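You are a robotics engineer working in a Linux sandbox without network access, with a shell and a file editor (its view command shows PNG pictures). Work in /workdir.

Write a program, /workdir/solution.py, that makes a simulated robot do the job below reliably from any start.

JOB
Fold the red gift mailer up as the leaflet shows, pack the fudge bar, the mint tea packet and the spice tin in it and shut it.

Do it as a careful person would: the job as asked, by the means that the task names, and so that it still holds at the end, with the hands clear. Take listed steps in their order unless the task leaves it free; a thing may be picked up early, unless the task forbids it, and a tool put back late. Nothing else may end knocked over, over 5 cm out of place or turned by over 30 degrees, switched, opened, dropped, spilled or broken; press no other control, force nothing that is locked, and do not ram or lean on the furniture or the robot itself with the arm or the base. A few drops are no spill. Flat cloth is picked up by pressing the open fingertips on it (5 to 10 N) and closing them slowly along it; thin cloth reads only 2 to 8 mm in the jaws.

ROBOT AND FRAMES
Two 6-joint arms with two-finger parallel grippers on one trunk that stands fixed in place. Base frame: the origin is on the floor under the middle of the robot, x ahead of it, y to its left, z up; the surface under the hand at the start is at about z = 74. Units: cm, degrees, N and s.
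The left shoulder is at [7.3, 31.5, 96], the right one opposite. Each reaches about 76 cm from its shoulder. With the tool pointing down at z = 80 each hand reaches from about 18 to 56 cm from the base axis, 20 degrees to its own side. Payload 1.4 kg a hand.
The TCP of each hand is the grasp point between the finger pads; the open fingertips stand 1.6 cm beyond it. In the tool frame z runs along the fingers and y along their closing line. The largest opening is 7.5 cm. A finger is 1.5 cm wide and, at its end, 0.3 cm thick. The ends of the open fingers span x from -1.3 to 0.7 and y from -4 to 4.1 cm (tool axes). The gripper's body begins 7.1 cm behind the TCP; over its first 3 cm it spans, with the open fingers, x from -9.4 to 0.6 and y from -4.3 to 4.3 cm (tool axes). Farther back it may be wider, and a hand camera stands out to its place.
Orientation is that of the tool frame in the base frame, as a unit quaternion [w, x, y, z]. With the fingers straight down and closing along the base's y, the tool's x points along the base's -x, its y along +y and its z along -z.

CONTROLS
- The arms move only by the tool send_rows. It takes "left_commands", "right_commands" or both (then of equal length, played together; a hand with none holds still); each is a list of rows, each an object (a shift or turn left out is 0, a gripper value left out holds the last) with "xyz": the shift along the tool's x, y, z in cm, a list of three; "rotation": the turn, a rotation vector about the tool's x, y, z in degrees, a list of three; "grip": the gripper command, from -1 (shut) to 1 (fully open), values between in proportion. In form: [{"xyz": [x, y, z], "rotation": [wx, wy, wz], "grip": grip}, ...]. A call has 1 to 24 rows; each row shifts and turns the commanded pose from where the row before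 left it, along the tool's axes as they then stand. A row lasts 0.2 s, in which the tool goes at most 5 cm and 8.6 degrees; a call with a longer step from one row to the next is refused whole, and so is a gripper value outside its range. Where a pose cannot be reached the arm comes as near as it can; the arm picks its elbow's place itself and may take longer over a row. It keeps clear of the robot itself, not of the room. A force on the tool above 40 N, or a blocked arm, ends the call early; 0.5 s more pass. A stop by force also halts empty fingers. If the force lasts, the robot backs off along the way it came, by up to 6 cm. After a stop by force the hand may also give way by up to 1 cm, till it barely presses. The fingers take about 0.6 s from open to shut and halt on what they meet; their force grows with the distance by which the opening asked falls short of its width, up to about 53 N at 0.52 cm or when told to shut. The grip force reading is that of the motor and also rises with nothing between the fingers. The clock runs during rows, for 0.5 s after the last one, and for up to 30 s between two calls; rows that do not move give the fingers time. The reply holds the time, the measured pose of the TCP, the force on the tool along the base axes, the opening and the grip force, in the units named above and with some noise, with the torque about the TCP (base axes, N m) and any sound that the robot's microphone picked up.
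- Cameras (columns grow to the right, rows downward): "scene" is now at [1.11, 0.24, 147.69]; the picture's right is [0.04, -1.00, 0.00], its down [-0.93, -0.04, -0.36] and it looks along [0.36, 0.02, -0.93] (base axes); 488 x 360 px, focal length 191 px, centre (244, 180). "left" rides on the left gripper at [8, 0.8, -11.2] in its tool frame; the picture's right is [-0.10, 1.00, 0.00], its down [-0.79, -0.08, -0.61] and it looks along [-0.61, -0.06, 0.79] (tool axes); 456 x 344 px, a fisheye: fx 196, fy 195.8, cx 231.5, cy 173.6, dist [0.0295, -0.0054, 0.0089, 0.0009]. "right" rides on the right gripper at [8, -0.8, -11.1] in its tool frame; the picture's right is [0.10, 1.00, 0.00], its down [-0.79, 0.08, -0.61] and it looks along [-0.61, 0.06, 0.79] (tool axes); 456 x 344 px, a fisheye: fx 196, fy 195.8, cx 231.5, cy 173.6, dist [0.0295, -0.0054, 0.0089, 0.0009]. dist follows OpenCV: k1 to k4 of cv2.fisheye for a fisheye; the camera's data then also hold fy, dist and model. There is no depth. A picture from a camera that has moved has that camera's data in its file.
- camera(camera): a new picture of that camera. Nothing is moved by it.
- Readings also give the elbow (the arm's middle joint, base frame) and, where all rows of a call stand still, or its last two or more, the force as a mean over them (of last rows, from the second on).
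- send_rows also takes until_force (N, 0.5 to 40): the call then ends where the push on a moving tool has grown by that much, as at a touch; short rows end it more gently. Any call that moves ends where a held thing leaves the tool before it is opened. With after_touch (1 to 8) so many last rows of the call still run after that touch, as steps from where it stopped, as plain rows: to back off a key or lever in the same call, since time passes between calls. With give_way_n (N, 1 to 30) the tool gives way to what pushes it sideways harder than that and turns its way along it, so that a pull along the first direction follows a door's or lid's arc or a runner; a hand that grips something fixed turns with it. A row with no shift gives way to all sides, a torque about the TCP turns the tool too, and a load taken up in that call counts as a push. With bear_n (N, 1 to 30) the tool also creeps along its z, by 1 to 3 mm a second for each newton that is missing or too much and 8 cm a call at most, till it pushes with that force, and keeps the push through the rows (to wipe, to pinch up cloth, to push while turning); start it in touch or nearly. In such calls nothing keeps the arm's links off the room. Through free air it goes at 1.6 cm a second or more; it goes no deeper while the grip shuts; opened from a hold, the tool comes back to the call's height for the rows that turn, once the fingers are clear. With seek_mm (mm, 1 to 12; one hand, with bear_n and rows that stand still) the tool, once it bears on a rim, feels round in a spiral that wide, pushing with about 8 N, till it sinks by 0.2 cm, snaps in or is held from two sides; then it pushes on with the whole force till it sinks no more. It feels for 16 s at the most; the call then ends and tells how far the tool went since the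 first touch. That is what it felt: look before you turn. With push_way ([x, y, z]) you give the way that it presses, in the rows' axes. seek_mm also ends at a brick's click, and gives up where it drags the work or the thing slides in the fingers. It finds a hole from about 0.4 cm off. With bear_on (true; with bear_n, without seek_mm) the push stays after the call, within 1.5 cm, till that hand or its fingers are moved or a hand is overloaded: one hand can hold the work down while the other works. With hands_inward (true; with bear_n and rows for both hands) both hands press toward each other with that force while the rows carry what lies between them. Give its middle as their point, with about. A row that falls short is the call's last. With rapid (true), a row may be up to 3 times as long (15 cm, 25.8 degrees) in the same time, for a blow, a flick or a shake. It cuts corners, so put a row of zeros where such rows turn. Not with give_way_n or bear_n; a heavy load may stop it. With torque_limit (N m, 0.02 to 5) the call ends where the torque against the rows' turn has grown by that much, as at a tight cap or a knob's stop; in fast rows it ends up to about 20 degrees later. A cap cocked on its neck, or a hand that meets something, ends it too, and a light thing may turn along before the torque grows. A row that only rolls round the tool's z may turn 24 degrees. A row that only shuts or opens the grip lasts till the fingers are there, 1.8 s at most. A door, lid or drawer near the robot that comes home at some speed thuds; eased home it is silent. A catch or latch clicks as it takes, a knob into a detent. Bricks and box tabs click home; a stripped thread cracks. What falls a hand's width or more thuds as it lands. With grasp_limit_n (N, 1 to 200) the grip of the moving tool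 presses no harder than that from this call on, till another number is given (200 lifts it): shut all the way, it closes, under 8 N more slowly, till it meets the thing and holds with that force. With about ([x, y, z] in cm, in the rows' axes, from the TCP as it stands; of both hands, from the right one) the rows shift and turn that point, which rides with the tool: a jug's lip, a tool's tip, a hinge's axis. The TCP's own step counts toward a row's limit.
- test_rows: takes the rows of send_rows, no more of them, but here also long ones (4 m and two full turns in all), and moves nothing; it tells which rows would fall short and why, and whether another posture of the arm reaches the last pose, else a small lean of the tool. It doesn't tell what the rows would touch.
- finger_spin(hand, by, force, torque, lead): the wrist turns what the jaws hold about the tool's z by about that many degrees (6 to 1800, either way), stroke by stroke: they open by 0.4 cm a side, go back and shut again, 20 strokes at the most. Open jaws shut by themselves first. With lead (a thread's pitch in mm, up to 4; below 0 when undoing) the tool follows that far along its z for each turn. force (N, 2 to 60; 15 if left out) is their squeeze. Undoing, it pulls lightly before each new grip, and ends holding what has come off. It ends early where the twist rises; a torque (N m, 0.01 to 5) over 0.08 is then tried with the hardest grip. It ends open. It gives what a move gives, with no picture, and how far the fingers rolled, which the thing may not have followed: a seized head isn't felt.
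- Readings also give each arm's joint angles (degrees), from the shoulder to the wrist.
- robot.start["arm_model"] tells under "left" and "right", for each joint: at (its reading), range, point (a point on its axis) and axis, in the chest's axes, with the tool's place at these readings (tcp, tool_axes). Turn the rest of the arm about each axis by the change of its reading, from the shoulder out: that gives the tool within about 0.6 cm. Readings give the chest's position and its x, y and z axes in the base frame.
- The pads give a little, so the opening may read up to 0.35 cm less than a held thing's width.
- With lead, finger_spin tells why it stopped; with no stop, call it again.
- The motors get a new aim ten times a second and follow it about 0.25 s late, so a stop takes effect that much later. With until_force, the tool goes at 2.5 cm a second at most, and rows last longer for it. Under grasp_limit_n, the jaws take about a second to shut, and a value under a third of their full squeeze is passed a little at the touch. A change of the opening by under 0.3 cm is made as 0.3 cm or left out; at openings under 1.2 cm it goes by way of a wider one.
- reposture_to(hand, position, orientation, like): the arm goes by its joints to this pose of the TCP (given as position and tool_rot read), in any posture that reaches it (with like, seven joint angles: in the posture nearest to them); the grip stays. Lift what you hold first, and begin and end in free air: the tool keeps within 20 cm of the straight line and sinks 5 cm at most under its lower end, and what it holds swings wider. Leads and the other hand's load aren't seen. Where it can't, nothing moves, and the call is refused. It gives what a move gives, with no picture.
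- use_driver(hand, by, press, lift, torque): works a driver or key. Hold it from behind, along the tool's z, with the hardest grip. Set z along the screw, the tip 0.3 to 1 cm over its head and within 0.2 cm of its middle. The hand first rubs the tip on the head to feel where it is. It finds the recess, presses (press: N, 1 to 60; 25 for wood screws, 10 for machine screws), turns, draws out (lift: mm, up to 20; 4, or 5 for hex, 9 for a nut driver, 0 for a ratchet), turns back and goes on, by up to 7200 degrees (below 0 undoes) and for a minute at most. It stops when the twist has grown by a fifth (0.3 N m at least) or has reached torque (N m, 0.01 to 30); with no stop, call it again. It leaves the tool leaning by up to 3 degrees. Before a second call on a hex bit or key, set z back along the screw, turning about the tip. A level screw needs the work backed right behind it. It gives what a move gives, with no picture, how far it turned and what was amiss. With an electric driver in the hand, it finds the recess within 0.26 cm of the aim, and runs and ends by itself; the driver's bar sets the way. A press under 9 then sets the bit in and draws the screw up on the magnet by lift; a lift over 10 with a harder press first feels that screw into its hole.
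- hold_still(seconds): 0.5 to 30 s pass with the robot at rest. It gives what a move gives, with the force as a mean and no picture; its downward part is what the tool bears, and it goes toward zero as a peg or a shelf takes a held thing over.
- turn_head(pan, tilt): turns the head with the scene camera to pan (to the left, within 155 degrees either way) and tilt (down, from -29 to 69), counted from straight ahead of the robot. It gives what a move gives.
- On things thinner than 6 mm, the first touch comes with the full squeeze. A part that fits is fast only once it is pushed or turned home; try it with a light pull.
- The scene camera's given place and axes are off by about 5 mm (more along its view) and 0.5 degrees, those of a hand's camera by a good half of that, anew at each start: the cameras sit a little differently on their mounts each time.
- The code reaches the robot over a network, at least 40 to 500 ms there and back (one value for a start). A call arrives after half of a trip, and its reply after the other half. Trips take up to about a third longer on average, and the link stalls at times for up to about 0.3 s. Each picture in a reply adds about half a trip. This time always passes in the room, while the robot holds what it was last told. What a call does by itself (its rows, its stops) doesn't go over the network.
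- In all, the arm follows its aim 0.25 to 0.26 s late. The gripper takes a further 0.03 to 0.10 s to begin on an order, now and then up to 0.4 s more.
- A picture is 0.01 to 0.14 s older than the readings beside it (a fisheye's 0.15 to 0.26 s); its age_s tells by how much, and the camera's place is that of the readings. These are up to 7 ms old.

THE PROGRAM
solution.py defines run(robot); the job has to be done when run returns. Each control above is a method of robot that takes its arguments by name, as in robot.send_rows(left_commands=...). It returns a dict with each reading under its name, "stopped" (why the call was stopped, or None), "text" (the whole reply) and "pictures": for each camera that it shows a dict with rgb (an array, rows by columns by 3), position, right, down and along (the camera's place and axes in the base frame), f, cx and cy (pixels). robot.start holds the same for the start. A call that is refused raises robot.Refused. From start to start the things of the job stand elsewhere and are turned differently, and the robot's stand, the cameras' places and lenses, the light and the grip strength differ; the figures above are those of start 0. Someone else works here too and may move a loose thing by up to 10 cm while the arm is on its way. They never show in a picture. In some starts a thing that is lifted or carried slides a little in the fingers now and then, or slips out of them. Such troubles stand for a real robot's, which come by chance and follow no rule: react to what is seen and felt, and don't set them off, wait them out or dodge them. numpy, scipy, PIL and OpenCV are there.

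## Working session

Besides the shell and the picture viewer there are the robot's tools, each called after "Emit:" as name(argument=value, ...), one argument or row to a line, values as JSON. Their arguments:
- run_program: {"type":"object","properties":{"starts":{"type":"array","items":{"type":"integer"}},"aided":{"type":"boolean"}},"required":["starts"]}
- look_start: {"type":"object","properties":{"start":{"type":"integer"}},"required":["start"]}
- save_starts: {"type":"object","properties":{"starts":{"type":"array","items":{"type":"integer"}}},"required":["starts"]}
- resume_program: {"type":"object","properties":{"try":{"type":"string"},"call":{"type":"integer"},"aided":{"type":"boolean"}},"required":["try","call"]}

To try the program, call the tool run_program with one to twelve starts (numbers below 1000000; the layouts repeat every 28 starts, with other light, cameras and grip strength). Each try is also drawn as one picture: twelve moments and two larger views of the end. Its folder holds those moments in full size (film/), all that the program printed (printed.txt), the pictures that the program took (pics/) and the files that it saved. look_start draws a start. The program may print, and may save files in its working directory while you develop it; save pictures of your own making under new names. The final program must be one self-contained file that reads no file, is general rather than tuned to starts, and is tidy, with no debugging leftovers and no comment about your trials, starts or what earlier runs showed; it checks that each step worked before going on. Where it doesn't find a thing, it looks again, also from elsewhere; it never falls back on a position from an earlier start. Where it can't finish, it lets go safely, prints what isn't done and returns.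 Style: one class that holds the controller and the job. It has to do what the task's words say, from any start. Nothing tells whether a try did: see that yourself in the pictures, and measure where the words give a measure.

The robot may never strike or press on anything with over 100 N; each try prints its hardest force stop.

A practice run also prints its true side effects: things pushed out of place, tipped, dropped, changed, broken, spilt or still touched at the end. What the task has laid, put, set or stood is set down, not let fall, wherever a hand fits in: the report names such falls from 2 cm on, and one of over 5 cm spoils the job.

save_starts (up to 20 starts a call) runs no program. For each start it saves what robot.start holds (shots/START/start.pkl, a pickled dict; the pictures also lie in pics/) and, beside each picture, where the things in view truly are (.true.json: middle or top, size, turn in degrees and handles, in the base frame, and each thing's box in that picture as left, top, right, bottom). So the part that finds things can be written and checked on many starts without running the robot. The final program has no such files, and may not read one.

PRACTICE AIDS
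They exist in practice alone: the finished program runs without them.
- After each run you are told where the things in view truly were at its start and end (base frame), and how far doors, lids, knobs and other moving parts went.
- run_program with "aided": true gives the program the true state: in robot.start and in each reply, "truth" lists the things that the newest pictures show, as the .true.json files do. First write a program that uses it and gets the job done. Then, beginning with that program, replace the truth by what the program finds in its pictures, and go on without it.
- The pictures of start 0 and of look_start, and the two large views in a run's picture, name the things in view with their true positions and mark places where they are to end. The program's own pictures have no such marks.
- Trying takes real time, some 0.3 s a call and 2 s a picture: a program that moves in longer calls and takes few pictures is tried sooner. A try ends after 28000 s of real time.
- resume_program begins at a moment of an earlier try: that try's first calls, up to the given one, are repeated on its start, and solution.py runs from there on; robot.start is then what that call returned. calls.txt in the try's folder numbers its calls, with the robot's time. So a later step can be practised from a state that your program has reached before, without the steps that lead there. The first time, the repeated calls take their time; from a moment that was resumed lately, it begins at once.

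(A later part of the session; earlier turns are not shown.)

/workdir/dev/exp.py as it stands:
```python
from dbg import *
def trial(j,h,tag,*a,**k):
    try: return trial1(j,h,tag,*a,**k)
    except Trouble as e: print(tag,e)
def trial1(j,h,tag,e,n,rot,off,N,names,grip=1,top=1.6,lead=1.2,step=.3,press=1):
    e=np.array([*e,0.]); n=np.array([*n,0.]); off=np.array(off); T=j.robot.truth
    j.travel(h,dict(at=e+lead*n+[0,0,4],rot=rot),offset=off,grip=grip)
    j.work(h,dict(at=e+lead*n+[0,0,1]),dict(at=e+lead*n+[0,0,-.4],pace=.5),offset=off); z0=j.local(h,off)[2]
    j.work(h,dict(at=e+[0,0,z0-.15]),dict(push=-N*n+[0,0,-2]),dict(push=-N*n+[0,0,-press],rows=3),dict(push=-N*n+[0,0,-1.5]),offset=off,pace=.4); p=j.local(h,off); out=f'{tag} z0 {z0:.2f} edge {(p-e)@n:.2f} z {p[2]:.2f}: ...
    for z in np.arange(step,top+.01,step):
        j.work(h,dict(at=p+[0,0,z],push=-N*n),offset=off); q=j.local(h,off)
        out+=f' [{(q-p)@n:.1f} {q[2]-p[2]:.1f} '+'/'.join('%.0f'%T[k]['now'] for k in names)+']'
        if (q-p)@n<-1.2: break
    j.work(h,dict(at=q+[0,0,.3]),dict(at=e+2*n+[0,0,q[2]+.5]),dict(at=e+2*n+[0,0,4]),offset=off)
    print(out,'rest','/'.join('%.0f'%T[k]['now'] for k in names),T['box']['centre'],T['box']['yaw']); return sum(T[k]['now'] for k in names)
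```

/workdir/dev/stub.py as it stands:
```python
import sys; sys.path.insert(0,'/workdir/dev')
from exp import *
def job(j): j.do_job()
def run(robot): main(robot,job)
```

```bash
cd /workdir; cp dev/stub.py solution.py; f(){ sed -E 's/ (lfe|lbe|lo|lt|li|rfe|rbe|ro|rt|ri)=[-0-9]+\??//g' | grep -v '^==' | cut -c1-190; }; echo "--- 52"; grep -n 'fudge bar is not packed' runs/100_start52/out.txt | head -1 | cut -c1-30; awk '/fudge bar is not packed/{p=1} p' runs/100_start52/out.txt | f | head -34; echo "--- 37"; awk '/INJECT/{p=1} p' runs/100_start37/out.txt | f | head -14
```

```text
--- 52
191:475 >> the fudge bar is no
475 >> the fudge bar is not packed | 39.3,-0.7,74.1 -92 t0 front=90? back=87 lid=-21 flap=73? lw=-11
479 raked 3 25 29 11 d -47.5,1.8,0.7 at -47.4,1.5,0.7 F 5,-9,2 | 39.3,-0.7,74.1 -92 t0 front=90? back=87 lid=-21 flap=73? lw=-11
479 TROUBLE the left hand cannot reach [40.0, 46.0, 85.0] | 39.3,-0.7,74.1 -92 t0 front=90? back=87 lid=-21 flap=73? lw=-11
483 L insist<insist [] | 39.3,-0.7,74.1 -92 t0 front=89? back=87 lid=-21 flap=81? lw=-11
483 >> the fudge bar is not packed | 39.3,-0.7,74.1 -92 t0 front=89? back=87 lid=-21 flap=81? lw=-11
489 fudge bar [48.6 51.2 31.1] seen [48.8 51.3 28.9] 0.66 (0, 28) | 39.3,-0.7,74.1 -92 t0 front=89? back=86 lid=-21 flap=81? lw=-11
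492 fudge bar [48.8 51.3 28.9] seen [49.1 51.4 28.9] 0.67 (0, 28) | 39.3,-0.7,74.1 -92 t0 front=89? back=86 lid=-21 flap=81? lw=-11
496 gripped 4.1 7.6 0.3 d -52.2,9.5,0.6 at -52.5,10.5,1.4 F -1,1,-1 | 39.3,-0.7,74.1 -92 t0 front=89? back=86 lid=-21 flap=81? lw=-11
500 L pack<pack [lid+4 flap+10] | 39.3,-0.7,74.1 -92 t0 front=91 back=89 lid=-28 flap=73 lw=-11
502 laid d -2.8,1.3,0.6 at 0.8,7.9,7.1 F -5,-7,23 | 45.3,-13.3,74.1 -95 t0 front=91 back=90 lid=-27 flap=72 lw=-11
507 L pack<pack [-0.2,0.4,0.2 flap+10] | 45.6,-14.3,74.1 -90 t0 front=91 back=90 lid=-27 flap=72 lw=-11?
  items fud [45.6, -2.3, 74.9] box [-11.6, 0.8, 0.9] -5 t0 | min [51.9, 37.3, 74.9] box [-51.1, 7.6, 0.9] 10 t0 | spi [36.0, -42.9, 74.9] box [28.9, -9.3, 0.9] 0 t0
507 >> the mint tea packet is not packed | 45.6,-14.3,74.1 -90 t0 front=91 back=90 lid=-27 flap=72 lw=-11?
513 mint tea packet [51.  37.8 13.9] seen [51.3 38.2  9.6] 0.86 (0, 28) | 45.6,-14.3,74.1 -90 t0 front=91 back=90 lid=-27 flap=72 lw=-11
516 mint tea packet [51.3 38.2  9.6] seen [51.8 37.9  9.6] 0.80 (0, 28) | 45.6,-14.3,74.1 -90 t0 front=91 back=90 lid=-27 flap=72 lw=-11
520 gripped 4.75 5.7 0.3 d -51.7,7.5,0.6 at -52.1,8.4,0.8 F -0,4,-1 | 45.6,-14.3,74.1 -90 t0 front=91 back=90 lid=-27 flap=72 lw=-11
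524 L pack<pack [-0.1,0.4,0.3 flap+10] | 45.6,-14.3,74.1 -90 t0 front=91 back=90 lid=-27 flap=72 lw=-11
524 carry failed | 45.6,-14.3,74.1 -90 t0 front=91 back=90 lid=-27 flap=72 lw=-11
524 laid d -22.0,-1.1,3.5 at -22.1,0.2,3.0 F -4,-5,1 | 45.6,-14.3,74.1 -90 t0 front=91 back=90 lid=-27 flap=72 lw=-11
528 L pack<pack [-0.2,0.4,0.2 flap+10] | 45.6,-14.3,74.1 -90 t0 front=91 back=90 lid=-27 flap=72 lw=-11?
  items fud [45.6, -2.3, 74.9] box [-11.6, 0.8, 0.9] -5 t0 | min [43.8, 7.8, 74.9] box [-21.7, -0.9, 0.9] 1 t0 | spi [36.0, -42.9, 74.9] box [28.9, -9.4, 0.9] 0 t0
528 >> the mint tea packet is not packed | 45.6,-14.3,74.1 -90 t0 front=91 back=90 lid=-27 flap=72 lw=-11?
534 mint tea packet [43.1  8.1  3.2] seen [44.   8.2  3.2] 0.86 (0, 28) | 45.6,-14.3,74.1 -90 t0 front=91 back=90 lid=-27 flap=72 lw=-11
537 mint tea packet [44.   8.2  3.2] seen [44.3  7.9  3.2] 0.80 (0, 28) | 45.6,-14.3,74.1 -90 t0 front=91 back=90 lid=-27 flap=72 lw=-11
541 gripped 4.79 2.9 0.4 d -21.8,-0.4,0.7 at -22.3,1.2,0.6 F 2,2,-1 | 45.6,-14.3,74.1 -90 t0 front=91 back=90 lid=-27 flap=72 lw=-11
545 L pack<pack [flap+10] | 45.6,-14.3,74.1 -90 t0 front=91 back=90 lid=-27 flap=72 lw=-11
545 carry failed | 45.6,-14.3,74.1 -90 t0 front=91 back=90 lid=-27 flap=72 lw=-11
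545 laid d -22.1,-1.0,3.5 at -22.6,0.4,3.2 F 3,4,-2 | 45.6,-14.3,74.1 -90 t0 front=91 back=90 lid=-27 flap=72 lw=-11
549 L pack<pack [-0.1,0.4,0.2 flap+10] | 45.6,-14.3,74.1 -90 t0 front=91 back=90 lid=-27 flap=72 lw=-11?
  items fud [45.6, -2.3, 74.9] box [-11.6, 0.7, 0.9] -5 t0 | min [43.0, 8.3, 74.9] box [-22.2, -1.7, 0.9] 1 t0 | spi [36.0, -42.9, 74.9] box [28.9, -9.4, 0.9] 0 t0
549 >> the mint tea packet is not packed | 45.6,-14.3,74.1 -90 t0 front=91 back=90 lid=-27 flap=72 lw=-11?
555 mint tea packet [42.5  8.6  3.2] seen [43.5  8.8  1.1] 0.85 (0, 28) | 45.6,-14.3,74.1 -90 t0 front=91 back=90 lid=-27 flap=72 lw=-11
558 mint tea packet [43.5  8.8  1.1] seen [43.7  8.4  1.1] 0.80 (0, 28) | 45.6,-14.3,74.1 -90 t0 front=91 back=90 lid=-27 flap=72 lw=-11
562 gripped 4.75 7.1 0.4 d -22.3,-1.1,0.8 at -22.7,0.1,0.7 F -0,1,-0 | 45.6,-14.3,74.1 -90 t0 front=91 back=90 lid=-27 flap=72 lw=-11
--- 37
INJECT 10
538 TROUBLE the lid does not follow | 37.1,-1.7,74.1 -92 t0 front=91 back=90 flap=72 lw=99 rw=97
540 L insist<insist [-0.2,-0.3,-0.2 lid+6 rw+6] | 37.1,-1.7,74.1 -92 t0 front=88? back=91 lid=-3 flap=71? lw=99 rw=97
540 >> the lid is not shut | 37.1,-1.7,74.1 -92 t0 front=88? back=91 lid=-3 flap=71? lw=99 rw=97
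542 caught d 3.5,-0.4,14.9 at 3.8,-1.1,13.9 F 1,-7,-1 | 37.1,-1.7,74.1 -92 t0 front=91 back=90 lid=-3 flap=72 lw=99 rw=97
543 w 6.17 d 3.5,-1.3,14.1 at 4.1,-0.6,13.5 F 0,7,1 | 35.3,-1.8,74.2 -93 t0 front=91 back=90 lid=-9 flap=77 lw=99 rw=98
544 w 6.17 d 3.5,-1.8,13.5 at 4.0,-1.5,13.2 F 1,7,2 | 34.8,-1.7,74.1 -93 t0 front=91 back=91 lid=-6 flap=77 lw=99 rw=98
545 w 6.17 d 3.5,-2.8,12.2 at 4.0,-2.5,12.4 F 1,5,6 | 34.7,-1.7,74.2 -93 t0 front=91 back=91 lid=4 flap=77 lw=99 rw=98
546 w 6.17 d 3.5,-3.4,11.0 at 3.9,-3.1,11.6 F 2,2,7 | 34.7,-1.7,74.2 -92 t0 front=91 back=91 lid=12 flap=77 lw=99 rw=98
547 w 6.14 d 3.5,-3.8,9.7 at 3.6,-3.3,10.7 F 3,0,8 | 35.0,-1.4,74.2 -92 t0 front=91 back=90 lid=21 flap=77 lw=99 rw=98
548 w 6.14 d 3.5,-4.0,8.2 at 3.0,-3.1,9.5 F 2,-2,10 | 35.5,-1.0,74.2 -92 t0 front=91 back=90 lid=32 flap=77 lw=99 rw=99
550 pushed d 3.5,-1.2,7.6 at 2.7,1.3,10.5 F 7,-2,16 | 33.9,0.5,74.2 -96 t1 front=91 back=90 lid=14 flap=78 lw=99 rw=97
553 touched d -0.0,-3.4,7.4 at -3.4,0.4,11.8 F 3,1,12 | 33.8,6.3,76.0 -89 t20 front=90 back=89 lid=28 flap=70 lw=99 rw=108
STOP 555 stopped in row 3 (right hand): the arm was blocked; the comm [0.1, -1.1, -1.2] [-1.0, -0.5, 1.5]
```

```bash
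cd /workdir; ls; wc -l src/*.py; cat dev/stub2.py
```

```text
dev
f.sh
geo.py
last.sh
pics
res.sh
runs
shots
show.sh
solution.py
src
start0
sum.sh
v
   194 src/00_head.py
   218 src/10_arm.py
   409 src/20_see.py
    98 src/25_table.py
    89 src/30_start.py
   136 src/35_push.py
   418 src/40_fold.py
   218 src/50_pack.py
   130 src/60_shut.py
   127 src/70_job.py
  2037 total
import sys; sys.path.insert(0,'/workdir/dev')
from exp import *
LAY={4:(42,14,-111),5:(42,-4,-69),6:(48,-15,-140),9:(45,-10,-86),10:(48,1,-3),11:(42,-6,-52),12:(42,2,-96),15:(46,-12,-16),16:(38,10,-97),19:(47,1,160),25:(40,9,-83),24:(34,10,138)}
ABORT={5:10,9:10,10:30,11:30,12:48,15:40,16:20,19:65}
class Inj(Dev):
    lay=None; abort=None; block=False
    def calibrate(s):
        Dev.calibrate(s); s.lay=min(LAY,key=lambda k:np.abs(np.array(LAY[k])-[*s.x[:2],(np.degrees(s.x[5])+180)%360-180]).sum()); s.abort=ABORT.get(s.lay); s.block=s.lay in(4,16,24); print('LAYOUT',s.lay)
    def check_lid(s,hand,lean,follows):
        if s.abort is not None and lean>=s.abort and sys._getframe(1).f_code.co_name=='shut_lid': s.abort=None; follows=False; print('INJECT',lean)
        Dev.check_lid(s,hand,lean,follows)
    def is_free(s,n,y): return Dev.is_free(s,n,y) and not(s.block and len(s.done)==2 and n!='spice tin')
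    def make_way(s,n,room): return False if s.lay==25 and not s.done and s.rake_way(n)[2]>11.5 else Dev.make_way(s,n,room)
    def rake(s,n):
        if len(s.done)==2: s.block=False
        Dev.rake(s,n); s.shoot('scene'); s.items()
    def pack(s,n): Dev.pack(s,n); s.items()
def job(j): j.patience=4; j.do_job()
def run(robot): main(robot,job,Inj)
```

```bash
cd /workdir; cat src/60_shut.py src/70_job.py
```

```text
    # ---------------------------------------------------------------- wings, flap and lid

    def fold_wing(self, hand, target=172):
        """Sweeps a wing round, flat on the lid, since it springs back. The lid gives way forward, then backward."""
        def stop(angle, force=1.3):
            lid = np.interp(angle, (0, 25, 90, 170), (rest + 4, forward, forward, min(rest, -26) - 11)) if force else rest
            spot = np.interp(angle, (100, 150), (12.6, 12.9)), np.interp(angle, (60, 130), (18.2, 19)), -.6
            at, axes = bent('wing', spot, back=self.angle('back'), lid=lid, wing=angle)
            yaw = np.interp(angle, (-5, 45, 140), (-5, -32, -44))
            return dict(at=at, rot=about(UP, yaw) @ aim(-120, 68), push=force * axes[:, 2], pace=1)

        self.take_front(OTHER[hand])
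        start, rest = self.angle(hand + ' wing'), self.angle('lid')
        forward = min(rest + 14, max(rest + 6, -8))
        first, stops = stop(start - 28, 0), [stop(angle) for angle in np.linspace(start, target, 12)]
        self.travel(hand, dict(first, at=first['at'] + [7, 0, 0]), grip=-1)
        self.work(hand, dict(first, pace=1.5), *stops[:8])
        self.log('half', hand)
        if self.lag(hand) < 1.8:
            self.work(hand, *stops[8:])
            self.urge(hand, stops[-1], TIP, 3, .5)
            self.log('over', hand)
            self.wait(5)
            self.work(hand, *[dict(stop(angle, 0), pace=2) for angle in np.linspace(target - 20, 75, 4)])
        self.work(hand, dict(at=self.local(hand) + [12, -2, 2]))
        self.expect(15, hand, wing=98)
        self.expect(8, lid=-24)
        self.look()

    def lid_point(self, lean, flap, reach, depth=CARD / 2):
        """A point on the flap (reach above 0) or on the lid, by its distance from their crease, and that panel's axes.

        lean is the lid's angle forward from upright.
        """
        back = self.angle('back')
        return bent('flap' if reach > 0 else 'lid', (3.5, 23.91 + reach, depth), back=back, lid=lean + 90 - back, flap=flap)

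    def lid_lean(self):
        return self.angle('back') + self.angle('lid') - 90

    def bend_flap(self, hand, lean=-55., flap=125.):
        """Grips the tuck flap and turns it forward while the lid gives way backward."""
        def stop(lean, flap, reach=3., force=0.):
            normal = self.lid_point(lean, 0, -1)[1]
            return dict(at=self.lid_point(lean, flap, reach)[0], rot=aim(0, 50, min(-lean - flap, -5)), pace=1,
                        push=-force * (normal[:, 2] + .5 * normal[:, 1]))

        self.take_front(OTHER[hand])
        start = self.lid_lean(), self.angle('flap')
        first = stop(*start)
        self.travel(hand, dict(first, at=first['at'] + [17, 0, 2]), grip=.3)
        self.work(hand, dict(first, at=first['at'] + [6, 0, 1.5], pace=2), first)
        self.set_grip(hand, -1, grasp_limit_n=30)
        self.log(f"flap held {self.reading[hand + '_gripper_width']}", hand)
        self.work(hand, *[stop(*angles, 3, min(i, 3)) for i, angles in enumerate(np.linspace(start, (lean, flap), 9))])
        self.log('bent', hand)
        self.wait(5)
        rest = .62 * (lean + 7), .62 * (flap - 7)
        self.work(hand, *[stop(*angles) for angles in np.linspace((lean, flap), rest, 4)[1:]])
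        self.set_grip(hand, 0)
        self.work(hand, dict(at=stop(*rest, 5)['at'] + [15, 0, 0], pace=2))
        self.expect(10, lid=rest[0] + 3, flap=rest[1])
        self.look()

    def straddle(self, lean, flap, tilt, slack, reach, force=0.):
        """The front fingertip on the flap and the other finger behind the lid, with the tool tilted forward."""
        rot = aim(0, 48, -tilt)
        front = self.lid_point(lean, flap, reach, 0)[0]
        crease = self.lid_point(lean, flap, 0, 0)[0]
        depth = max(0, (crease - front) @ heading(90 + tilt)[[2, 0, 1]])
        width = (front - crease) @ rot[:, 1] + depth * np.tan(np.radians(max(lean - tilt, 0))) + slack
        return dict(at=front, rot=rot, pad=np.array([.4, np.clip(width, .3, 7.5) / 2, 1.5]), push=-force * UP, pace=.7)

    def catch_flap(self, hand):
        """Presses the flap down with one finger, then closes the other on the lid: the two make a wedge in the jaws.

        Gives the lean that the lid then has.
        """
        lean, flap = self.lid_lean(), self.angle('flap')
        low, tilt = np.clip(lean + 9, -15, 36), np.clip(lean - 10, 0, 20)
        first, last = self.straddle(lean, flap - 20, tilt, 3, 5.5), self.straddle(low + 2, 122, tilt - 5, 3, 4.4, 3.5)
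        self.travel(hand, dict(first, at=first['at'] + [13, 0, 1]), offset=first['pad'], grip=first['pad'][1] / 1.875 - 1)
        self.work(hand, dict(first, pace=1.5), self.straddle(min(lean + 7.5, 42), flap + 2, tilt - 3, 3, 5.2, 1),
                  self.straddle(low, 100, tilt - 4, 3, 4.9, 2.5), last, offset=first['pad'])
        self.log('caught', hand, last['pad'])
        self.check_lid(hand, low, self.lag(hand, last['pad']) < 1.8)
        self.work(hand, self.wedge(low + 12), offset=last['pad'])
        self.log(f"w {self.reading[hand + '_gripper_width']}", hand, WEDGE)
        self.check_lid(hand, low + 12, self.lag(hand, WEDGE) < 1.8)
        return low + 12

    def check_lid(self, hand, lean, follows):
        """Lets go of the lid, upward, unless it follows the hand."""
        if not follows:
            at = self.local(hand)
            self.work(hand, dict(at=at, grip=1, rows=3), dict(at=at + [3, 0, 5], pace=1), dict(at=at + [16, 0, 7]))
            self.expect(12, lid=.62 * lean - 8, flap=80)
            raise Trouble('the lid does not follow')

    def wedge(self, lean):
        return dict(self.straddle(lean, 123, max(lean - 33, -8), 0, 3.9, 3.5), pad=WEDGE)

    def shut_lid(self, hand, start):
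        """Leads the wedge down until the flap is behind the front wall, then lets go of it and pushes the lid on."""
        for lean in [lean for lean in (10, 20, 30, 40, 48, 56, 65) if lean > start + 3]:
            stop = self.wedge(lean)
            self.work(hand, stop, offset=WEDGE)
            self.log(f"w {self.reading[hand + '_gripper_width']}", hand, WEDGE)
            self.check_lid(hand, lean, self.local(hand, WEDGE)[2] < stop['at'][2] + 1.8)
        wide = np.array([.4, -3.5, 1.5])
        self.work(hand, dict(rot=aim(0, 48, -3), pad=wide, push=(0, 0, -2.5), rows=8), offset=WEDGE * [1, -1, 1])
        self.work(hand, *[dict(at=self.lid_point(lean, 100, -4.2, 0)[0], push=(0, 0, -2.5), pace=.6) for lean in (72, 81, 90)],
                  dict(push=(0, 0, -6), rows=4), offset=wide)
        self.log('pushed', hand, wide)
        self.work(hand, dict(at=self.local(hand, wide) + [0, 0, .5]), dict(at=(4, -1, 13), pace=1), offset=wide)

    def press_lid(self, hand):
        """Presses the lid home near its front edge."""
        last = dict(at=np.array([0, -3.4, 7.4]), push=-4 * UP, pace=.6)
        self.travel(hand, dict(at=(0, -3, 14), rot=aim(0, 35)), offset=NOSE, grip=-1)
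        self.work(hand, dict(at=(0, -3.2, 10.5), pace=1.5), last, offset=NOSE)
        self.log('touched', hand, NOSE)
        self.urge(hand, last, NOSE, 18, 3)
        self.log(f'pressed {np.linalg.norm(self.force[hand]):.0f}', hand, NOSE)
        self.wait(3)
        self.work(hand, dict(at=self.local(hand, NOSE) + [0, 0, .5]), dict(at=(3, -3, 13), pace=1), offset=NOSE)
        self.travel(hand, dict(at=(17, -4, 12), rot=aim(0, 45)), grip=1)
        self.expect(7, lid=87, flap=92)
        self.look(1)

    # ---------------------------------------------------------------- the job

    def recover(self):
        """Lets go of everything, parks the hands and looks the mailer over."""
        for hand in sorted(HANDS, key=lambda hand: hand in self.pinned):
            self.pinned.pop(hand, None)
            try:
                x, y, z = self.local(hand)
                if z < 14:
                    self.work(hand, dict(at=(x, y, z)))
                    self.set_grip(hand, max(self.reading[hand + '_gripper_width'] / 3.75 - 1, -.3), grasp_limit_n=200)
                    self.work(hand, dict(at=(x + 5 * (10 < x < 30), y, max(z, 11))), dict(at=(max(x + 5, 20), y, 14)))
            except Trouble:
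                self.settle(hand)
            self.park(hand)
        self.front_holder = None
        self.doubt(0, 7)

    def insist(self, what, done, step, *arguments, tries=4):
        """Repeats a step till it is seen to have worked."""
        for _ in range(tries):
            if not done():
                self.log(f'>> {what}')
                try:
                    step(*arguments)
                except (Trouble, self.robot.Refused):
                    self.log(f'TROUBLE {sys.exc_info()[1]}')
                    self.recover()
                    if self.blank_place:
                        self.look(3)
        if not done():
            raise Trouble(what)

    def place_blank(self):
        """Brings the blank to where the hands reach all of it; once it is creased, roughly there will do.

        Gives the hand that is nearer to its wing.
        """
        slack = 1 if self.angle('back') < 5 else 3.5
        if not self.treats or self.misplaced(complex(*self.x[:2]), self.x[5], self.blank_place, slack) > 0:
            self.park(*HANDS)
            self.clear_table(self.blank_place)
            self.look(3)
            self.align(self.blank_place)
        return min(HANDS, key=lambda hand: self.homeward(hand, self.placed(hand, dict(at=(10, 23, 0)))['at']))

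    def raise_front(self):
        hand = self.place_blank()
        (self.fold_front if self.angle('front') > 10 else self.crease_front if self.angle('back') > 5 else self.crease_back)(hand)

    def raise_rear(self):
        hand = self.place_blank()
        (self.fold_back if self.angle('back') > 22 else self.raise_back)(hand)

    def close_side(self, hand):
        self.take_front(OTHER[hand])
        clicks, rolled = self.clicks, self.angle(hand + ' top') + self.angle(hand + ' inner')
        if rolled + self.angle(hand + ' outer') < 12:
            return self.crease_side(hand)
        standing = rolled > 160 and self.angle(hand + ' outer') > 80
        if self.done and not standing:
            self.open_wing(hand)
        for _ in range(0 if self.done else 2):
            if self.angle('front') < 85.5:
                self.straighten_front()
            if self.angle('back') < (87 if standing else 84.5):
                self.straighten_back(hand)
        if standing:
            self.travel(hand, dict(at=(22, -4, 13), rot=aim(-90, 0, -21)), dict(at=(9, -2, 11), rot=aim(-90, 0, -21)), grip=-.3)
        else:
            self.roll_side(hand)
        self.latch_side(hand, clicks)

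    def close_lid(self, hand):
        """Shuts the lid. The other hand holds the box as long as the lid leans back and leaves it room."""
        if self.lid_lean() < 62:
            if self.lid_lean() < -14:
                self.take_front(OTHER[hand])
            elif self.front_holder:
                self.free_hands()
                self.look(1)
            lean = self.catch_flap(hand)
            if self.front_holder:
                self.leave_front()
                self.park(OTHER[hand])
            self.shut_lid(hand, lean)
        self.press_lid(hand)

    def do_job(self):
        self.insist('the blank is not found', lambda: self.blank_place, self.calibrate)
        self.insist('the front wall is not up', lambda: self.angle('front') > 70, self.raise_front, tries=12)
        if not self.done:
            self.insist('the back wall is not up', lambda: self.angle('back') > 86, self.raise_rear, tries=6)
        for hand in (OTHER[self.hooked], self.hooked):
            if hand in self.done:
                continue
            for wall in ('back', 'front'):
                self.insist(f'the {hand} {wall} ear is not in', lambda: self.angle(f'{hand} {wall} ear') > 82, self.fold_ear, hand, wall)
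            self.insist(f'the {hand} side is not latched', lambda: hand in self.done, self.close_side, hand, tries=6)
        self.insist('the tuck flap is not bent', lambda: self.angle('flap') > 58, self.bend_flap, self.hooked)
        if len(self.packed) < len(TREATS):
            self.free_hands()
        for name in TREATS:
            self.insist(f'the {name} is not packed', lambda: name in self.packed, self.pack, name, tries=6)
        for hand in HANDS:
            self.insist(f'the {hand} wing is not folded', lambda: self.angle(hand + ' wing') > 90, self.fold_wing, hand)
        self.insist('the lid is not shut', lambda: self.lid_lean() > 86, self.close_lid, 'right')
        self.free_hands()

    def give_up(self, reason):
        """Lets go, and tells what is left to do."""
        left = [f'close the {hand} side' for hand in HANDS if hand not in self.done]
        left += [f'pack the {name}' for name in TREATS if name not in self.packed] + ['shut the lid'] * bool(self.lid_lean() <= 86)
        print(f"Stopped because {reason}. Not done: {', '.join(left) or 'park the hands'}.")
        try:
            self.recover()
        except (Trouble, self.robot.Refused):
            print('The hands could not be parked.')


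def run(robot):
    job = MailerJob(robot)
    try:
        job.do_job()
    except (Trouble, robot.Refused) as reason:
        job.give_up(reason)
```

```bash
cd /workdir; cat src/00_head.py src/10_arm.py
```

```text
"""Folds the red gift mailer, packs the three treats in it and shuts it.

Lengths are in cm, forces in N and angles in degrees (joints in radians). The mailer's frame has its
origin under the middle of the base, x to the right and y toward the lid. Moves are written for the
right hand and mirrored for the left one.
"""
import itertools
import re
import sys

import cv2
import numpy as np
from scipy.ndimage import gaussian_filter1d, map_coordinates
from scipy.spatial.transform import Rotation

HANDS = ('left', 'right')
SIDE = {'left': -1, 'right': 1}
OTHER = {'left': 'right', 'right': 'left'}
TABLE = 74.0
CARD = 0.3
BOX_PLACE = np.array([38.5, 0.])
UP = np.array([0., 0., 1.])

# Half the length and width of each treat, and their common height.
TREATS = {'fudge bar': (4.25, 2.1), 'mint tea packet': (3.5, 2.4), 'spice tin': (2.7, 2.7)}
THICK = 1.8
# Where the fingertips set them down in the box, toward the back so that the tuck flap has room.
PACKED_AT = {'fudge bar': (-2.8, 1.3, CARD), 'mint tea packet': (2.9, 1.6, CARD), 'spice tin': (0, 1.1, CARD + THICK)}

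# The six moving joints: servo stiffness (N cm / rad), friction band, sag, backlash and give under load.
JOINTS = [0, 1, 3, 4, 5, 6]
STIFFNESS = np.array([8000, 8000, 8000, 1050, 1050, 1050.])
FRICTION = np.radians([0.32, 0.46, 0.36, 0.45, 0.62, 0.5])
LOAD_FRICTION = 0.13
SAG = np.radians([0, -0.1, -0.25, 0.1, 0, 0])
BACKLASH = np.radians([0.16, 0.06, 0.03, 0.04, 0.08, 0.05])
GIVE = np.radians([0.05, 0.04, 0.08, 0.5, 0.5, 0.5]) / 100
CHEST = np.array([0, 0, 92]), np.array([15, 40, 8])
TIP = np.array([-0.05, 0, 1.6])
NOSE = np.array([0.4, 0, 1.5])
NEAR_PAD = np.array([0.2, 3.75, 1.55])
FAR_PAD = np.array([0.6, -3.75, 1.55])
WEDGE = np.array([0.4, 1.9, 1.5])


def _mirrored(points):
    return [(-x, y) for x, y in reversed(points)]


def _whole(half):
    return half + _mirrored(half)


# Panels: name -> (parent, a point of the crease, its axis, outline on the flat blank).
PANELS = {
    'base': (None, None, None, _whole([(9.33, -5.65), (9.33, 5.65)])),
    'front': ('base', (0, -5.65), (-1, 0), _whole([(.4, -12.03), (.87, -12.45), (1, -12.95), (9, -12.95), (9, -5.65)])),
    'back': ('base', (0, 5.65), (1, 0), _whole([(9, 5.65), (9, 12.95)])),
    'lid': ('back', (0, 12.95), (1, 0), _whole([(8.19, 12.95), (8.19, 23.91)])),
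    'flap': ('lid', (0, 23.91), (1, 0), _whole([(7.48, 23.91), (7.48, 28.4), (7.27, 29.3), (6.8, 29.95), (6.15, 30.42),
                                               (5.3, 30.58)])),
}
_EAR = [(9, 5.85), (13.7, 5.85), (14.05, 6.2), (14.05, 11.08), (11.6, 12.52), (9, 12.7)]
for _hand, _s in SIDE.items():
    for _name, _parent, _x, _outline in (
            ('front ear', 'front', 9, [(x, -y) for x, y in reversed(_EAR)]),
            ('back ear', 'back', 9, _EAR),
            ('wing', 'lid', 8.19, [(8.19, 13.15), (10, 13.63), (11.75, 14.88), (13.3, 16.55), (14.34, 17.95),
                                   (14.34, 21.18), (8.19, 23.38)]),
            ('outer', 'base', 9.33, [(9.33, -5.76), (16.63, -5.76), (16.63, 5.76), (9.33, 5.76)]),
            ('top', _hand + ' outer', 16.63, [(16.63, -5.35), (17.31, -5.33), (17.31, 5.33), (16.63, 5.35)]),
            ('inner', _hand + ' top', 17.31, [(17.31, -5.33), (24.2, -5.05), (24.2, 5.05), (17.31, 5.33)])):
        PANELS[f'{_hand} {_name}'] = (_parent, (_s * _x, 0), (0, -_s), _outline if _s > 0 else _mirrored(_outline))
NAMES = list(PANELS)
# The angles that each kind of crease can be found at.
SWING = {'front': (0, 103), 'back': (0, 109), 'lid': (-42, 97), 'flap': (0, 109), 'ear': (-36, 109), 'wing': (-24, 109),
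         'outer': (0, 91), 'inner': (0, 181)}

# Places where a finger can push the flat blank's right half, with the way into the card; and how the blank slides.
PUSH_PLACES = ([((24.2, y), 180) for y in (-2.7, 0, 2.7)] + [((x, 5.2), -90) for x in (17, 21.5)]
               + [((x, -5.2), 90) for x in (17, 21.5)] + [((x, -12.95), 90) for x in (3, 7.5)]
               + [((14.05, -8.6), 180), ((14.05, 8.6), 180), ((14.34, 19.5), 180), ((11.5, 22.2), -110),
                  ((7.48, 26.5), 180), ((2.5, 30.58), -90)])
SLIDE_CENTRE = 6.2j
SLIDE_RADIUS = 15.

# Edges of an open finger that its own camera sees against the table (tool frame, the finger at +y).
FINGER_EDGES = [[(0.7, 4.01, 1.2), (0.7, 4.4, -1.0)], [(0.7, 4.76, -2.0), (0.7, 5.89, -4.7)],
                [(-0.2, 3.75, 1.56), (-0.7, 3.75, 1.31)], [(-1.37, 3.75, 0.6), (-3.17, 3.75, -2.2)]]

# Layout of the estimate: mailer pose, crease angles, and the errors of the arms and the cameras.
POSE = slice(0, 6)
CREASE = {name: 5 + i for i, name in enumerate(NAMES) if i}
OFFSET = {'left': slice(22, 28), 'right': slice(28, 34)}
MOUNT = {'left': slice(34, 40), 'right': slice(40, 46), 'scene': slice(46, 52)}
LENS = {'left': 52, 'right': 53, 'scene': 54}
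SIZE = 55


class Trouble(Exception):
    """A step can't go on as planned."""


def unit(v):
    v = np.asarray(v, float)
    return v / (np.linalg.norm(v, axis=-1, keepdims=True) + 1e-12)


def cross(a, b):
    return np.stack([a[..., 1] * b[..., 2] - a[..., 2] * b[..., 1], a[..., 2] * b[..., 0] - a[..., 0] * b[..., 2],
                     a[..., 0] * b[..., 1] - a[..., 1] * b[..., 0]], -1)


def turn(v):
    """Rotation matrix of a rotation vector in radians."""
    return cv2.Rodrigues(np.asarray(v, float))[0]


def turn_of(matrix):
    return Rotation.from_matrix(matrix).as_rotvec()


def about(axis, degrees):
    return turn(np.radians(degrees) * np.asarray(axis, float))


def heading(degrees):
    return np.array([np.cos(np.radians(degrees)), np.sin(np.radians(degrees)), 0.])


def aim(camera, out=0., back=0.):
    """Fingers down with the camera toward an azimuth, then the wrist leaned toward +x (out) and +y (back)."""
    x = heading(camera)
    return about((-1, 0, 0), back) @ about((0, 1, 0), out) @ np.column_stack([x, cross(-UP, x), -UP])


def leaning(camera, lean):
    """Fingers down with the camera toward an azimuth, and the wrist leaned that way too."""
    return about(heading(camera + 90), lean) @ aim(camera)


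def bent(panel, point, **angles):
    """Place and axes of a point of the flat blank's right half, with creases folded by some degrees."""
    name = panel if panel in PANELS else 'right ' + panel.replace('_', ' ')
    point, axes = np.asarray(point, float), np.eye(3)
    while name != 'base':
        parent, pivot, axis, _ = PANELS[name]
        rot = about([*axis, 0], angles.get(name.replace('right ', '').replace(' ', '_'), 0))
        pivot = np.array([*pivot, CARD / 2])
        point, axes, name = pivot + rot @ (point - pivot), rot @ axes, parent
    return point, axes


def filled(corners):
    """Points on all the lines between some corners."""
    return np.concatenate([corners + (corners[:, None] - corners) * t for t in (0, .25, .5)]).reshape(-1, 3)


def sample(image, pixels):
    return map_coordinates(image, [pixels[..., 1], pixels[..., 0]], order=1, mode='nearest')


class MailerJob:
    def __init__(self, robot):
        self.robot = robot
        self.reading = robot.start
        chest = np.array(robot.start['chest position'], float)
        self.arms = {}
        for hand in HANDS:
            model = robot.start['arm_model'][hand]
            self.arms[hand] = dict(
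                at=np.radians(model['at'])[JOINTS], limits=np.radians(model['range'])[JOINTS],
                points=np.array(model['point'])[JOINTS] + chest, axes=unit(np.array(model['axis'])[JOINTS]),
                tcp=np.array(model['tcp']) + chest, tool=Rotation.from_matrix(np.array(model['tool_axes']).T).as_matrix())
        self.x = np.zeros(SIZE)
        spread = np.zeros(SIZE)
        spread[:22] = 1e-3
        for hand in HANDS:
            spread[OFFSET[hand]] = np.radians([.6, .5, .5, 2, 2, 2])
            spread[MOUNT[hand]] = [.3] * 3 + [.007] * 3
        spread[MOUNT['scene']] = [.6] * 3 + [.01] * 3
        spread[list(LENS.values())] = .005
        self.cov = np.diag(spread ** 2)
        self.drift = {hand: np.zeros(6) for hand in HANDS}
        self.last_way = {hand: np.zeros(6) for hand in HANDS}
        self.commanded, self.goal, self.force, self.pinned, self.treats = {}, {}, {}, {}, {}
        self.unsettled, self.done, self.packed = set(), set(), set()
        self.clicks, self.clearance = 0, 0.
        self.edge = self.leaflet_map = self.blank_place = self.hooked = self.front_holder = None
        self.beyond = dict.fromkeys([*CREASE, 'upright'], 0.)
        for hand in HANDS:
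            self.settle(hand)
        self.build_model()

    # ---------------------------------------------------------------- arms

    def chain(self, hand, q):
        """Tool position and axes, and the joints' points and axes, at joint angles q."""
        arm = self.arms[hand]
        rot, shift, points, axes = np.eye(3), np.zeros(3), np.empty((6, 3)), np.empty((6, 3))
        for i in range(6):
            points[i], axes[i] = rot @ arm['points'][i] + shift, rot @ arm['axes'][i]
            rot = rot @ turn(arm['axes'][i] * (q[i] - arm['at'][i]))
            shift = points[i] - rot @ arm['points'][i]
        return rot @ arm['tcp'] + shift, rot @ arm['tool'], points, axes

    def solve(self, hand, position, rot, q):
        """Joint angles near q for a tool pose, and how far they miss it."""
        limits = self.arms[hand]['limits']
        for _ in range(40):
            p, r, points, axes = self.chain(hand, q)
            miss = np.r_[position - p, 20 * turn_of(rot @ r.T)]
            if np.abs(miss).max() < 3e-3:
                break
            jac = np.hstack([cross(axes, p - points), 20 * axes])
            step = np.linalg.solve(jac @ jac.T + .5 * np.eye(6), jac @ miss)
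            q = np.clip(q + step * min(1, .4 / np.abs(step).max()), limits[:, 0] + .01, limits[:, 1] - .01)
        return q, np.abs(miss).max()

    def note(self, reply):
        self.reading = reply
        self.clicks += str(reply.get('heard')).count('click')

    def read_pose(self, hand):
        w, x, y, z = self.reading[hand + '_tool_rot']
        return np.array(self.reading[hand + '_position'], float), Rotation.from_quat([x, y, z, w]).as_matrix()

    def read_joints(self, hand):
        return self.solve(hand, *self.read_pose(hand), np.radians(self.reading[hand + '_joint angles'])[JOINTS])[0]

    def weight(self, hand, q):
        """The torque of the arm's own weight on its joints."""
        p, rot, points, axes = self.chain(hand, q)
        masses = [(points[1:3].mean(0), 14, 1), (points[2:4].mean(0), 10, 2), (points[3:5].mean(0), 4, 3),
                  (p + rot @ [-3, 0, -12], 10, 5)]
        return sum((np.arange(6) <= last) * cross(axes, at - points)[:, 2] * -weight for at, weight, last in masses)

    def compliance(self, hand, q, offset):
        """How many cm a tool point yields to each newton on it."""
        p, rot, points, axes = self.chain(hand, q)
        levers = cross(axes, p + rot @ offset - points)
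        return levers.T * (1 / STIFFNESS + GIVE) @ levers

    def bend(self, hand, q):
        """What backlash and the arm's own weight add to the joint angles that the motors read."""
        return GIVE * (self.weight(hand, q) - [0, 780, 440, 37, 0, 0]) - BACKLASH * self.last_way[hand]

    def joint_error(self, hand, q):
        return self.x[OFFSET[hand]] + self.drift[hand] + self.bend(hand, q)

    def joints(self, hand):
        q = self.read_joints(hand)
        return q + self.joint_error(hand, q)

    def point(self, hand, offset=TIP):
        """Where a point of the tool truly is."""
        p, rot = self.chain(hand, self.joints(hand))[:2]
        return p + rot @ offset

    def settle(self, hand):
        """Takes the place where the hand is as the start of its next move."""
        self.commanded[hand] = self.read_pose(hand)
        self.goal[hand] = self.joints(hand)
        self.force[hand] = np.zeros(3)

    def anchor(self, hand):
        """After a move that was cut short, makes sure again of the pose that the robot's rows start from."""
        self.unsettled.discard(hand)
        p, rot = self.commanded[hand]
        x, y, z, w = Rotation.from_matrix(rot).as_quat()
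        try:
            self.reading = self.robot.reposture_to(hand=hand, position=p.tolist(), orientation=[w, x, y, z],
                                                   like=list(self.reading[hand + '_joint angles']))
        except self.robot.Refused:
            self.unsettled.add(hand)

    def route(self, hand, stops, offset=TIP, pace=2.5, grip=None):
        """Rows (joints, grip, force, offset) that lead a tool point straight through stops in the base frame.

        A stop may give: at (the point's place), rot, grip, push (force on the surroundings), pace (cm a row), rows,
        and pad (a new offset on a finger pad, which the jaws then open or close to).
        """
        q, force, rows = self.goal[hand], self.force[hand], []
        p, rot = self.chain(hand, q)[:2]
        p = p + rot @ offset
        for stop in stops:
            p1, rot1, offset1 = np.asarray(stop.get('at', p), float), stop.get('rot', rot), stop.get('pad', offset)
            force1, swing = np.asarray(stop.get('push', (0, 0, 0)), float), turn_of(rot.T @ rot1)
            length = max(np.linalg.norm(p1 - p) / stop.get('pace', pace), np.degrees(np.linalg.norm(swing)) / 5,
                         abs(offset1[1] - offset[1]) / .3)
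            count = max(stop.get('rows', 1), int(np.ceil(length + np.linalg.norm(force1 - force) / 5 - .05)))
            for t in np.arange(1, count + 1) / count:
                r, point = rot @ turn(swing * t), offset + (offset1 - offset) * t
                q, miss = self.solve(hand, p + (p1 - p) * t - r @ point, r, q)
                if miss > .5:
                    raise Trouble(f'the {hand} hand cannot reach {np.round(p1).tolist()}')
                jaws = min(abs(point[1]) / 1.875 - 1, 1) if 'pad' in stop else stop.get('grip', grip)
                rows.append((q, jaws, force + (force1 - force) * t, point))
            p, rot, force, offset = p1, rot1, force1, offset1
        return rows

    def command(self, hand, q, force, offset):
        """The pose to ask for, so that the arm stands at q and exerts a force despite its errors and softness."""
        self.last_way[hand] = np.clip(self.last_way[hand] + (q - self.goal[hand]) / np.radians(.15), -1, 1)
        self.goal[hand], self.force[hand] = q, force
        p, rot, points, axes = self.chain(hand, q)
        torque = cross(axes, p + rot @ offset - points) @ force
        friction = FRICTION + LOAD_FRICTION * np.abs(self.weight(hand, q) - torque) / STIFFNESS
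        q = q - self.joint_error(hand, q) + SAG + friction * self.last_way[hand] + torque * (1 / STIFFNESS + GIVE)
        limits = self.arms[hand]['limits']
        return self.chain(hand, np.clip(q, limits[:, 0] + .01, limits[:, 1] - .01))[:2]

    def play(self, routes, **options):
        """Runs routes of one or both hands in step."""
        targets = []
        for i in range(max(len(rows) for rows in routes.values())):
            rows = {hand: rows[min(i, len(rows) - 1)] for hand, rows in routes.items()}
            targets.append({hand: (*self.command(hand, q, force, offset), grip) for hand, (q, grip, force, offset) in rows.items()})
        self.send(targets, **options)

    def send(self, targets, carrying=False, **options):
        """Commands poses and grips in turn. Card that slips from between the fingers doesn't end the move."""
        while targets:
            commands, reached = {hand + '_commands': [] for hand in targets[0]}, [0]
            while len(reached) <= 24 and reached[-1] < len(targets):
                target = targets[reached[-1]]
                steps = {hand: (self.commanded[hand][1].T @ (p - self.commanded[hand][0]), turn_of(self.commanded[hand][1].T @ rot))
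                         for hand, (p, rot, _) in target.items()}
                parts = 1 + int(max(max(np.linalg.norm(shift) / 4.9, np.degrees(np.linalg.norm(swing)) / 8.4)
                                    for shift, swing in steps.values()))
                for hand, (shift, swing) in steps.items():
                    row = {'xyz': (shift / parts).tolist(), 'rotation': np.degrees(swing / parts).tolist()}
                    if target[hand][2] is not None:
                        row['grip'] = float(np.clip(target[hand][2], -1, 1))
                    commands[hand + '_commands'].append(row)
                    p, rot = self.commanded[hand]
                    self.commanded[hand] = p + rot @ shift / parts, rot @ turn(swing / parts)
                reached.append(reached[-1] + (parts == 1))
            self.note(self.robot.send_rows(**commands, **options))
            short = next((f'{key}: {note}' for key, note in self.reading.items() if 'out of reach' in key), '')
            stopped = self.reading['stopped'] or short
            self.clearance = min(self.clearance + .7 * ('body' in short), 3)
            row = re.search(r'row (\d+)', stopped)
            row = min(int(row[1]), len(reached) - 1) if row else len(reached) - 1
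            if stopped:
                self.unsettled.update(HANDS)
            if 'left the tool' in stopped and not carrying:
                self.commanded.update({hand: self.read_pose(hand) for hand in HANDS})
                targets = targets[min(reached[row], len(targets) - 1):]
            elif self.reading['stopped'] or short and row < len(reached) - 1:
                for hand in HANDS:
                    self.settle(hand)
                raise Trouble(stopped)
            else:
                targets = targets[reached[-1]:]

    def move(self, hand, *stops, offset=TIP, pace=2.5, grip=None, **options):
        """Moves one hand. If the other one pins the mailer, it takes up most of the sideways push."""
        routes, other = {hand: self.route(hand, stops, offset, pace, grip)}, OTHER[hand]
        if other in self.pinned:
            press, point = self.pinned[other]
            routes[other] = [(self.goal[other], None, press - np.clip(.7 * row[2], -4, 4) * [1, 1, 0], point)
                             for row in routes[hand]]
        self.play(routes, **options)

    def set_grip(self, hand, grip, **options):
        self.send([{hand: (*self.commanded[hand], grip)}], **options)

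    def posture(self, hand, at, rot, offset=TIP):
        """Joint angles for a tool pose with the elbow up, or None."""
        p = np.asarray(at, float) - rot @ offset
        wrist = p + rot @ [-4.4, 0, -17] - self.arms[hand]['points'][0]
        for roll in (0, 1.3, -1.3):
            q, miss = self.solve(hand, p, rot, np.array([np.arctan2(wrist[1], wrist[0]), .5, 1.4, .9, 1.57, roll]))
            if miss < .05 and q[2] > .55:
                return q
        return None

    def can_reach(self, hand, at, rot):
        """Whether the fingertips get to a place with room in the joints and clear of the robot's chest."""
        q = self.posture(hand, at, rot, NOSE)
        if q is None or np.abs(self.arms[hand]['limits'] - q[:, None]).min() < .06:
            return False
        p, rot, points, _ = self.chain(hand, q)
        parts = [(p + filled(hull) @ rot.T, 2.5) for hull in self.hand_hulls(7.5)] + [(points[3:], 6.5)]
        return all(np.linalg.norm(np.maximum(np.abs(part - CHEST[0]) - CHEST[1], 0), axis=1).min() > gap + self.clearance
                   for part, gap in parts)

    def swing(self, hand, goals, grip=None):
        """Rows that take the arm by its joints through postures, in free air."""
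        if hand in self.unsettled:
            self.anchor(hand)
        q, rows = self.goal[hand], []
        for goal in goals:
            poses = [self.chain(hand, q + (goal - q) * t)[:2] for t in np.linspace(0, 1, 6)]
            length = max(max(np.linalg.norm(b[0] - a[0]) / 3.8, np.degrees(np.linalg.norm(turn_of(a[1].T @ b[1]))) / 7)
                         for a, b in zip(poses, poses[1:]))
            count = int(5 * length) + 1
            rows += [(q + (goal - q) * t, grip, np.zeros(3), TIP) for t in np.arange(1, count + 1) / count]
            q = goal
        return rows

    def hand_hulls(self, width):
        """Corner points of the convex parts of a hand in its tool frame."""
        w = width / 2
        finger = np.array([(.8, 0, 1.6), (-.9, 0, 1.6), (.8, .35, 1.6), (-.9, .35, 1.6), (1, .9, -1.3), (-3.4, .9, -1.3),
                           (1.2, 2.4, -5), (1.2, 2.4, -7.2), (1.2, 0, -7.2), (-9.4, 0, -7.2), (-9.4, 2.4, -7.2)]) + [0, w, 0]
        blocks = [((-9.4, 1.2), (-4.3, 4.3), (-10.1, -6.4)), ((-7.6, -1.2), (-3.2, 3.2), (-22, -10)),
                  ((-1.2, 10.3), (-2.4, 2.4), (-15, -10.5))]
        return [finger, finger * [1, -1, 1]] + [np.array([(x, y, z) for x in xs for y in ys for z in zs], float)
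                                                for xs, ys, zs in blocks]
```

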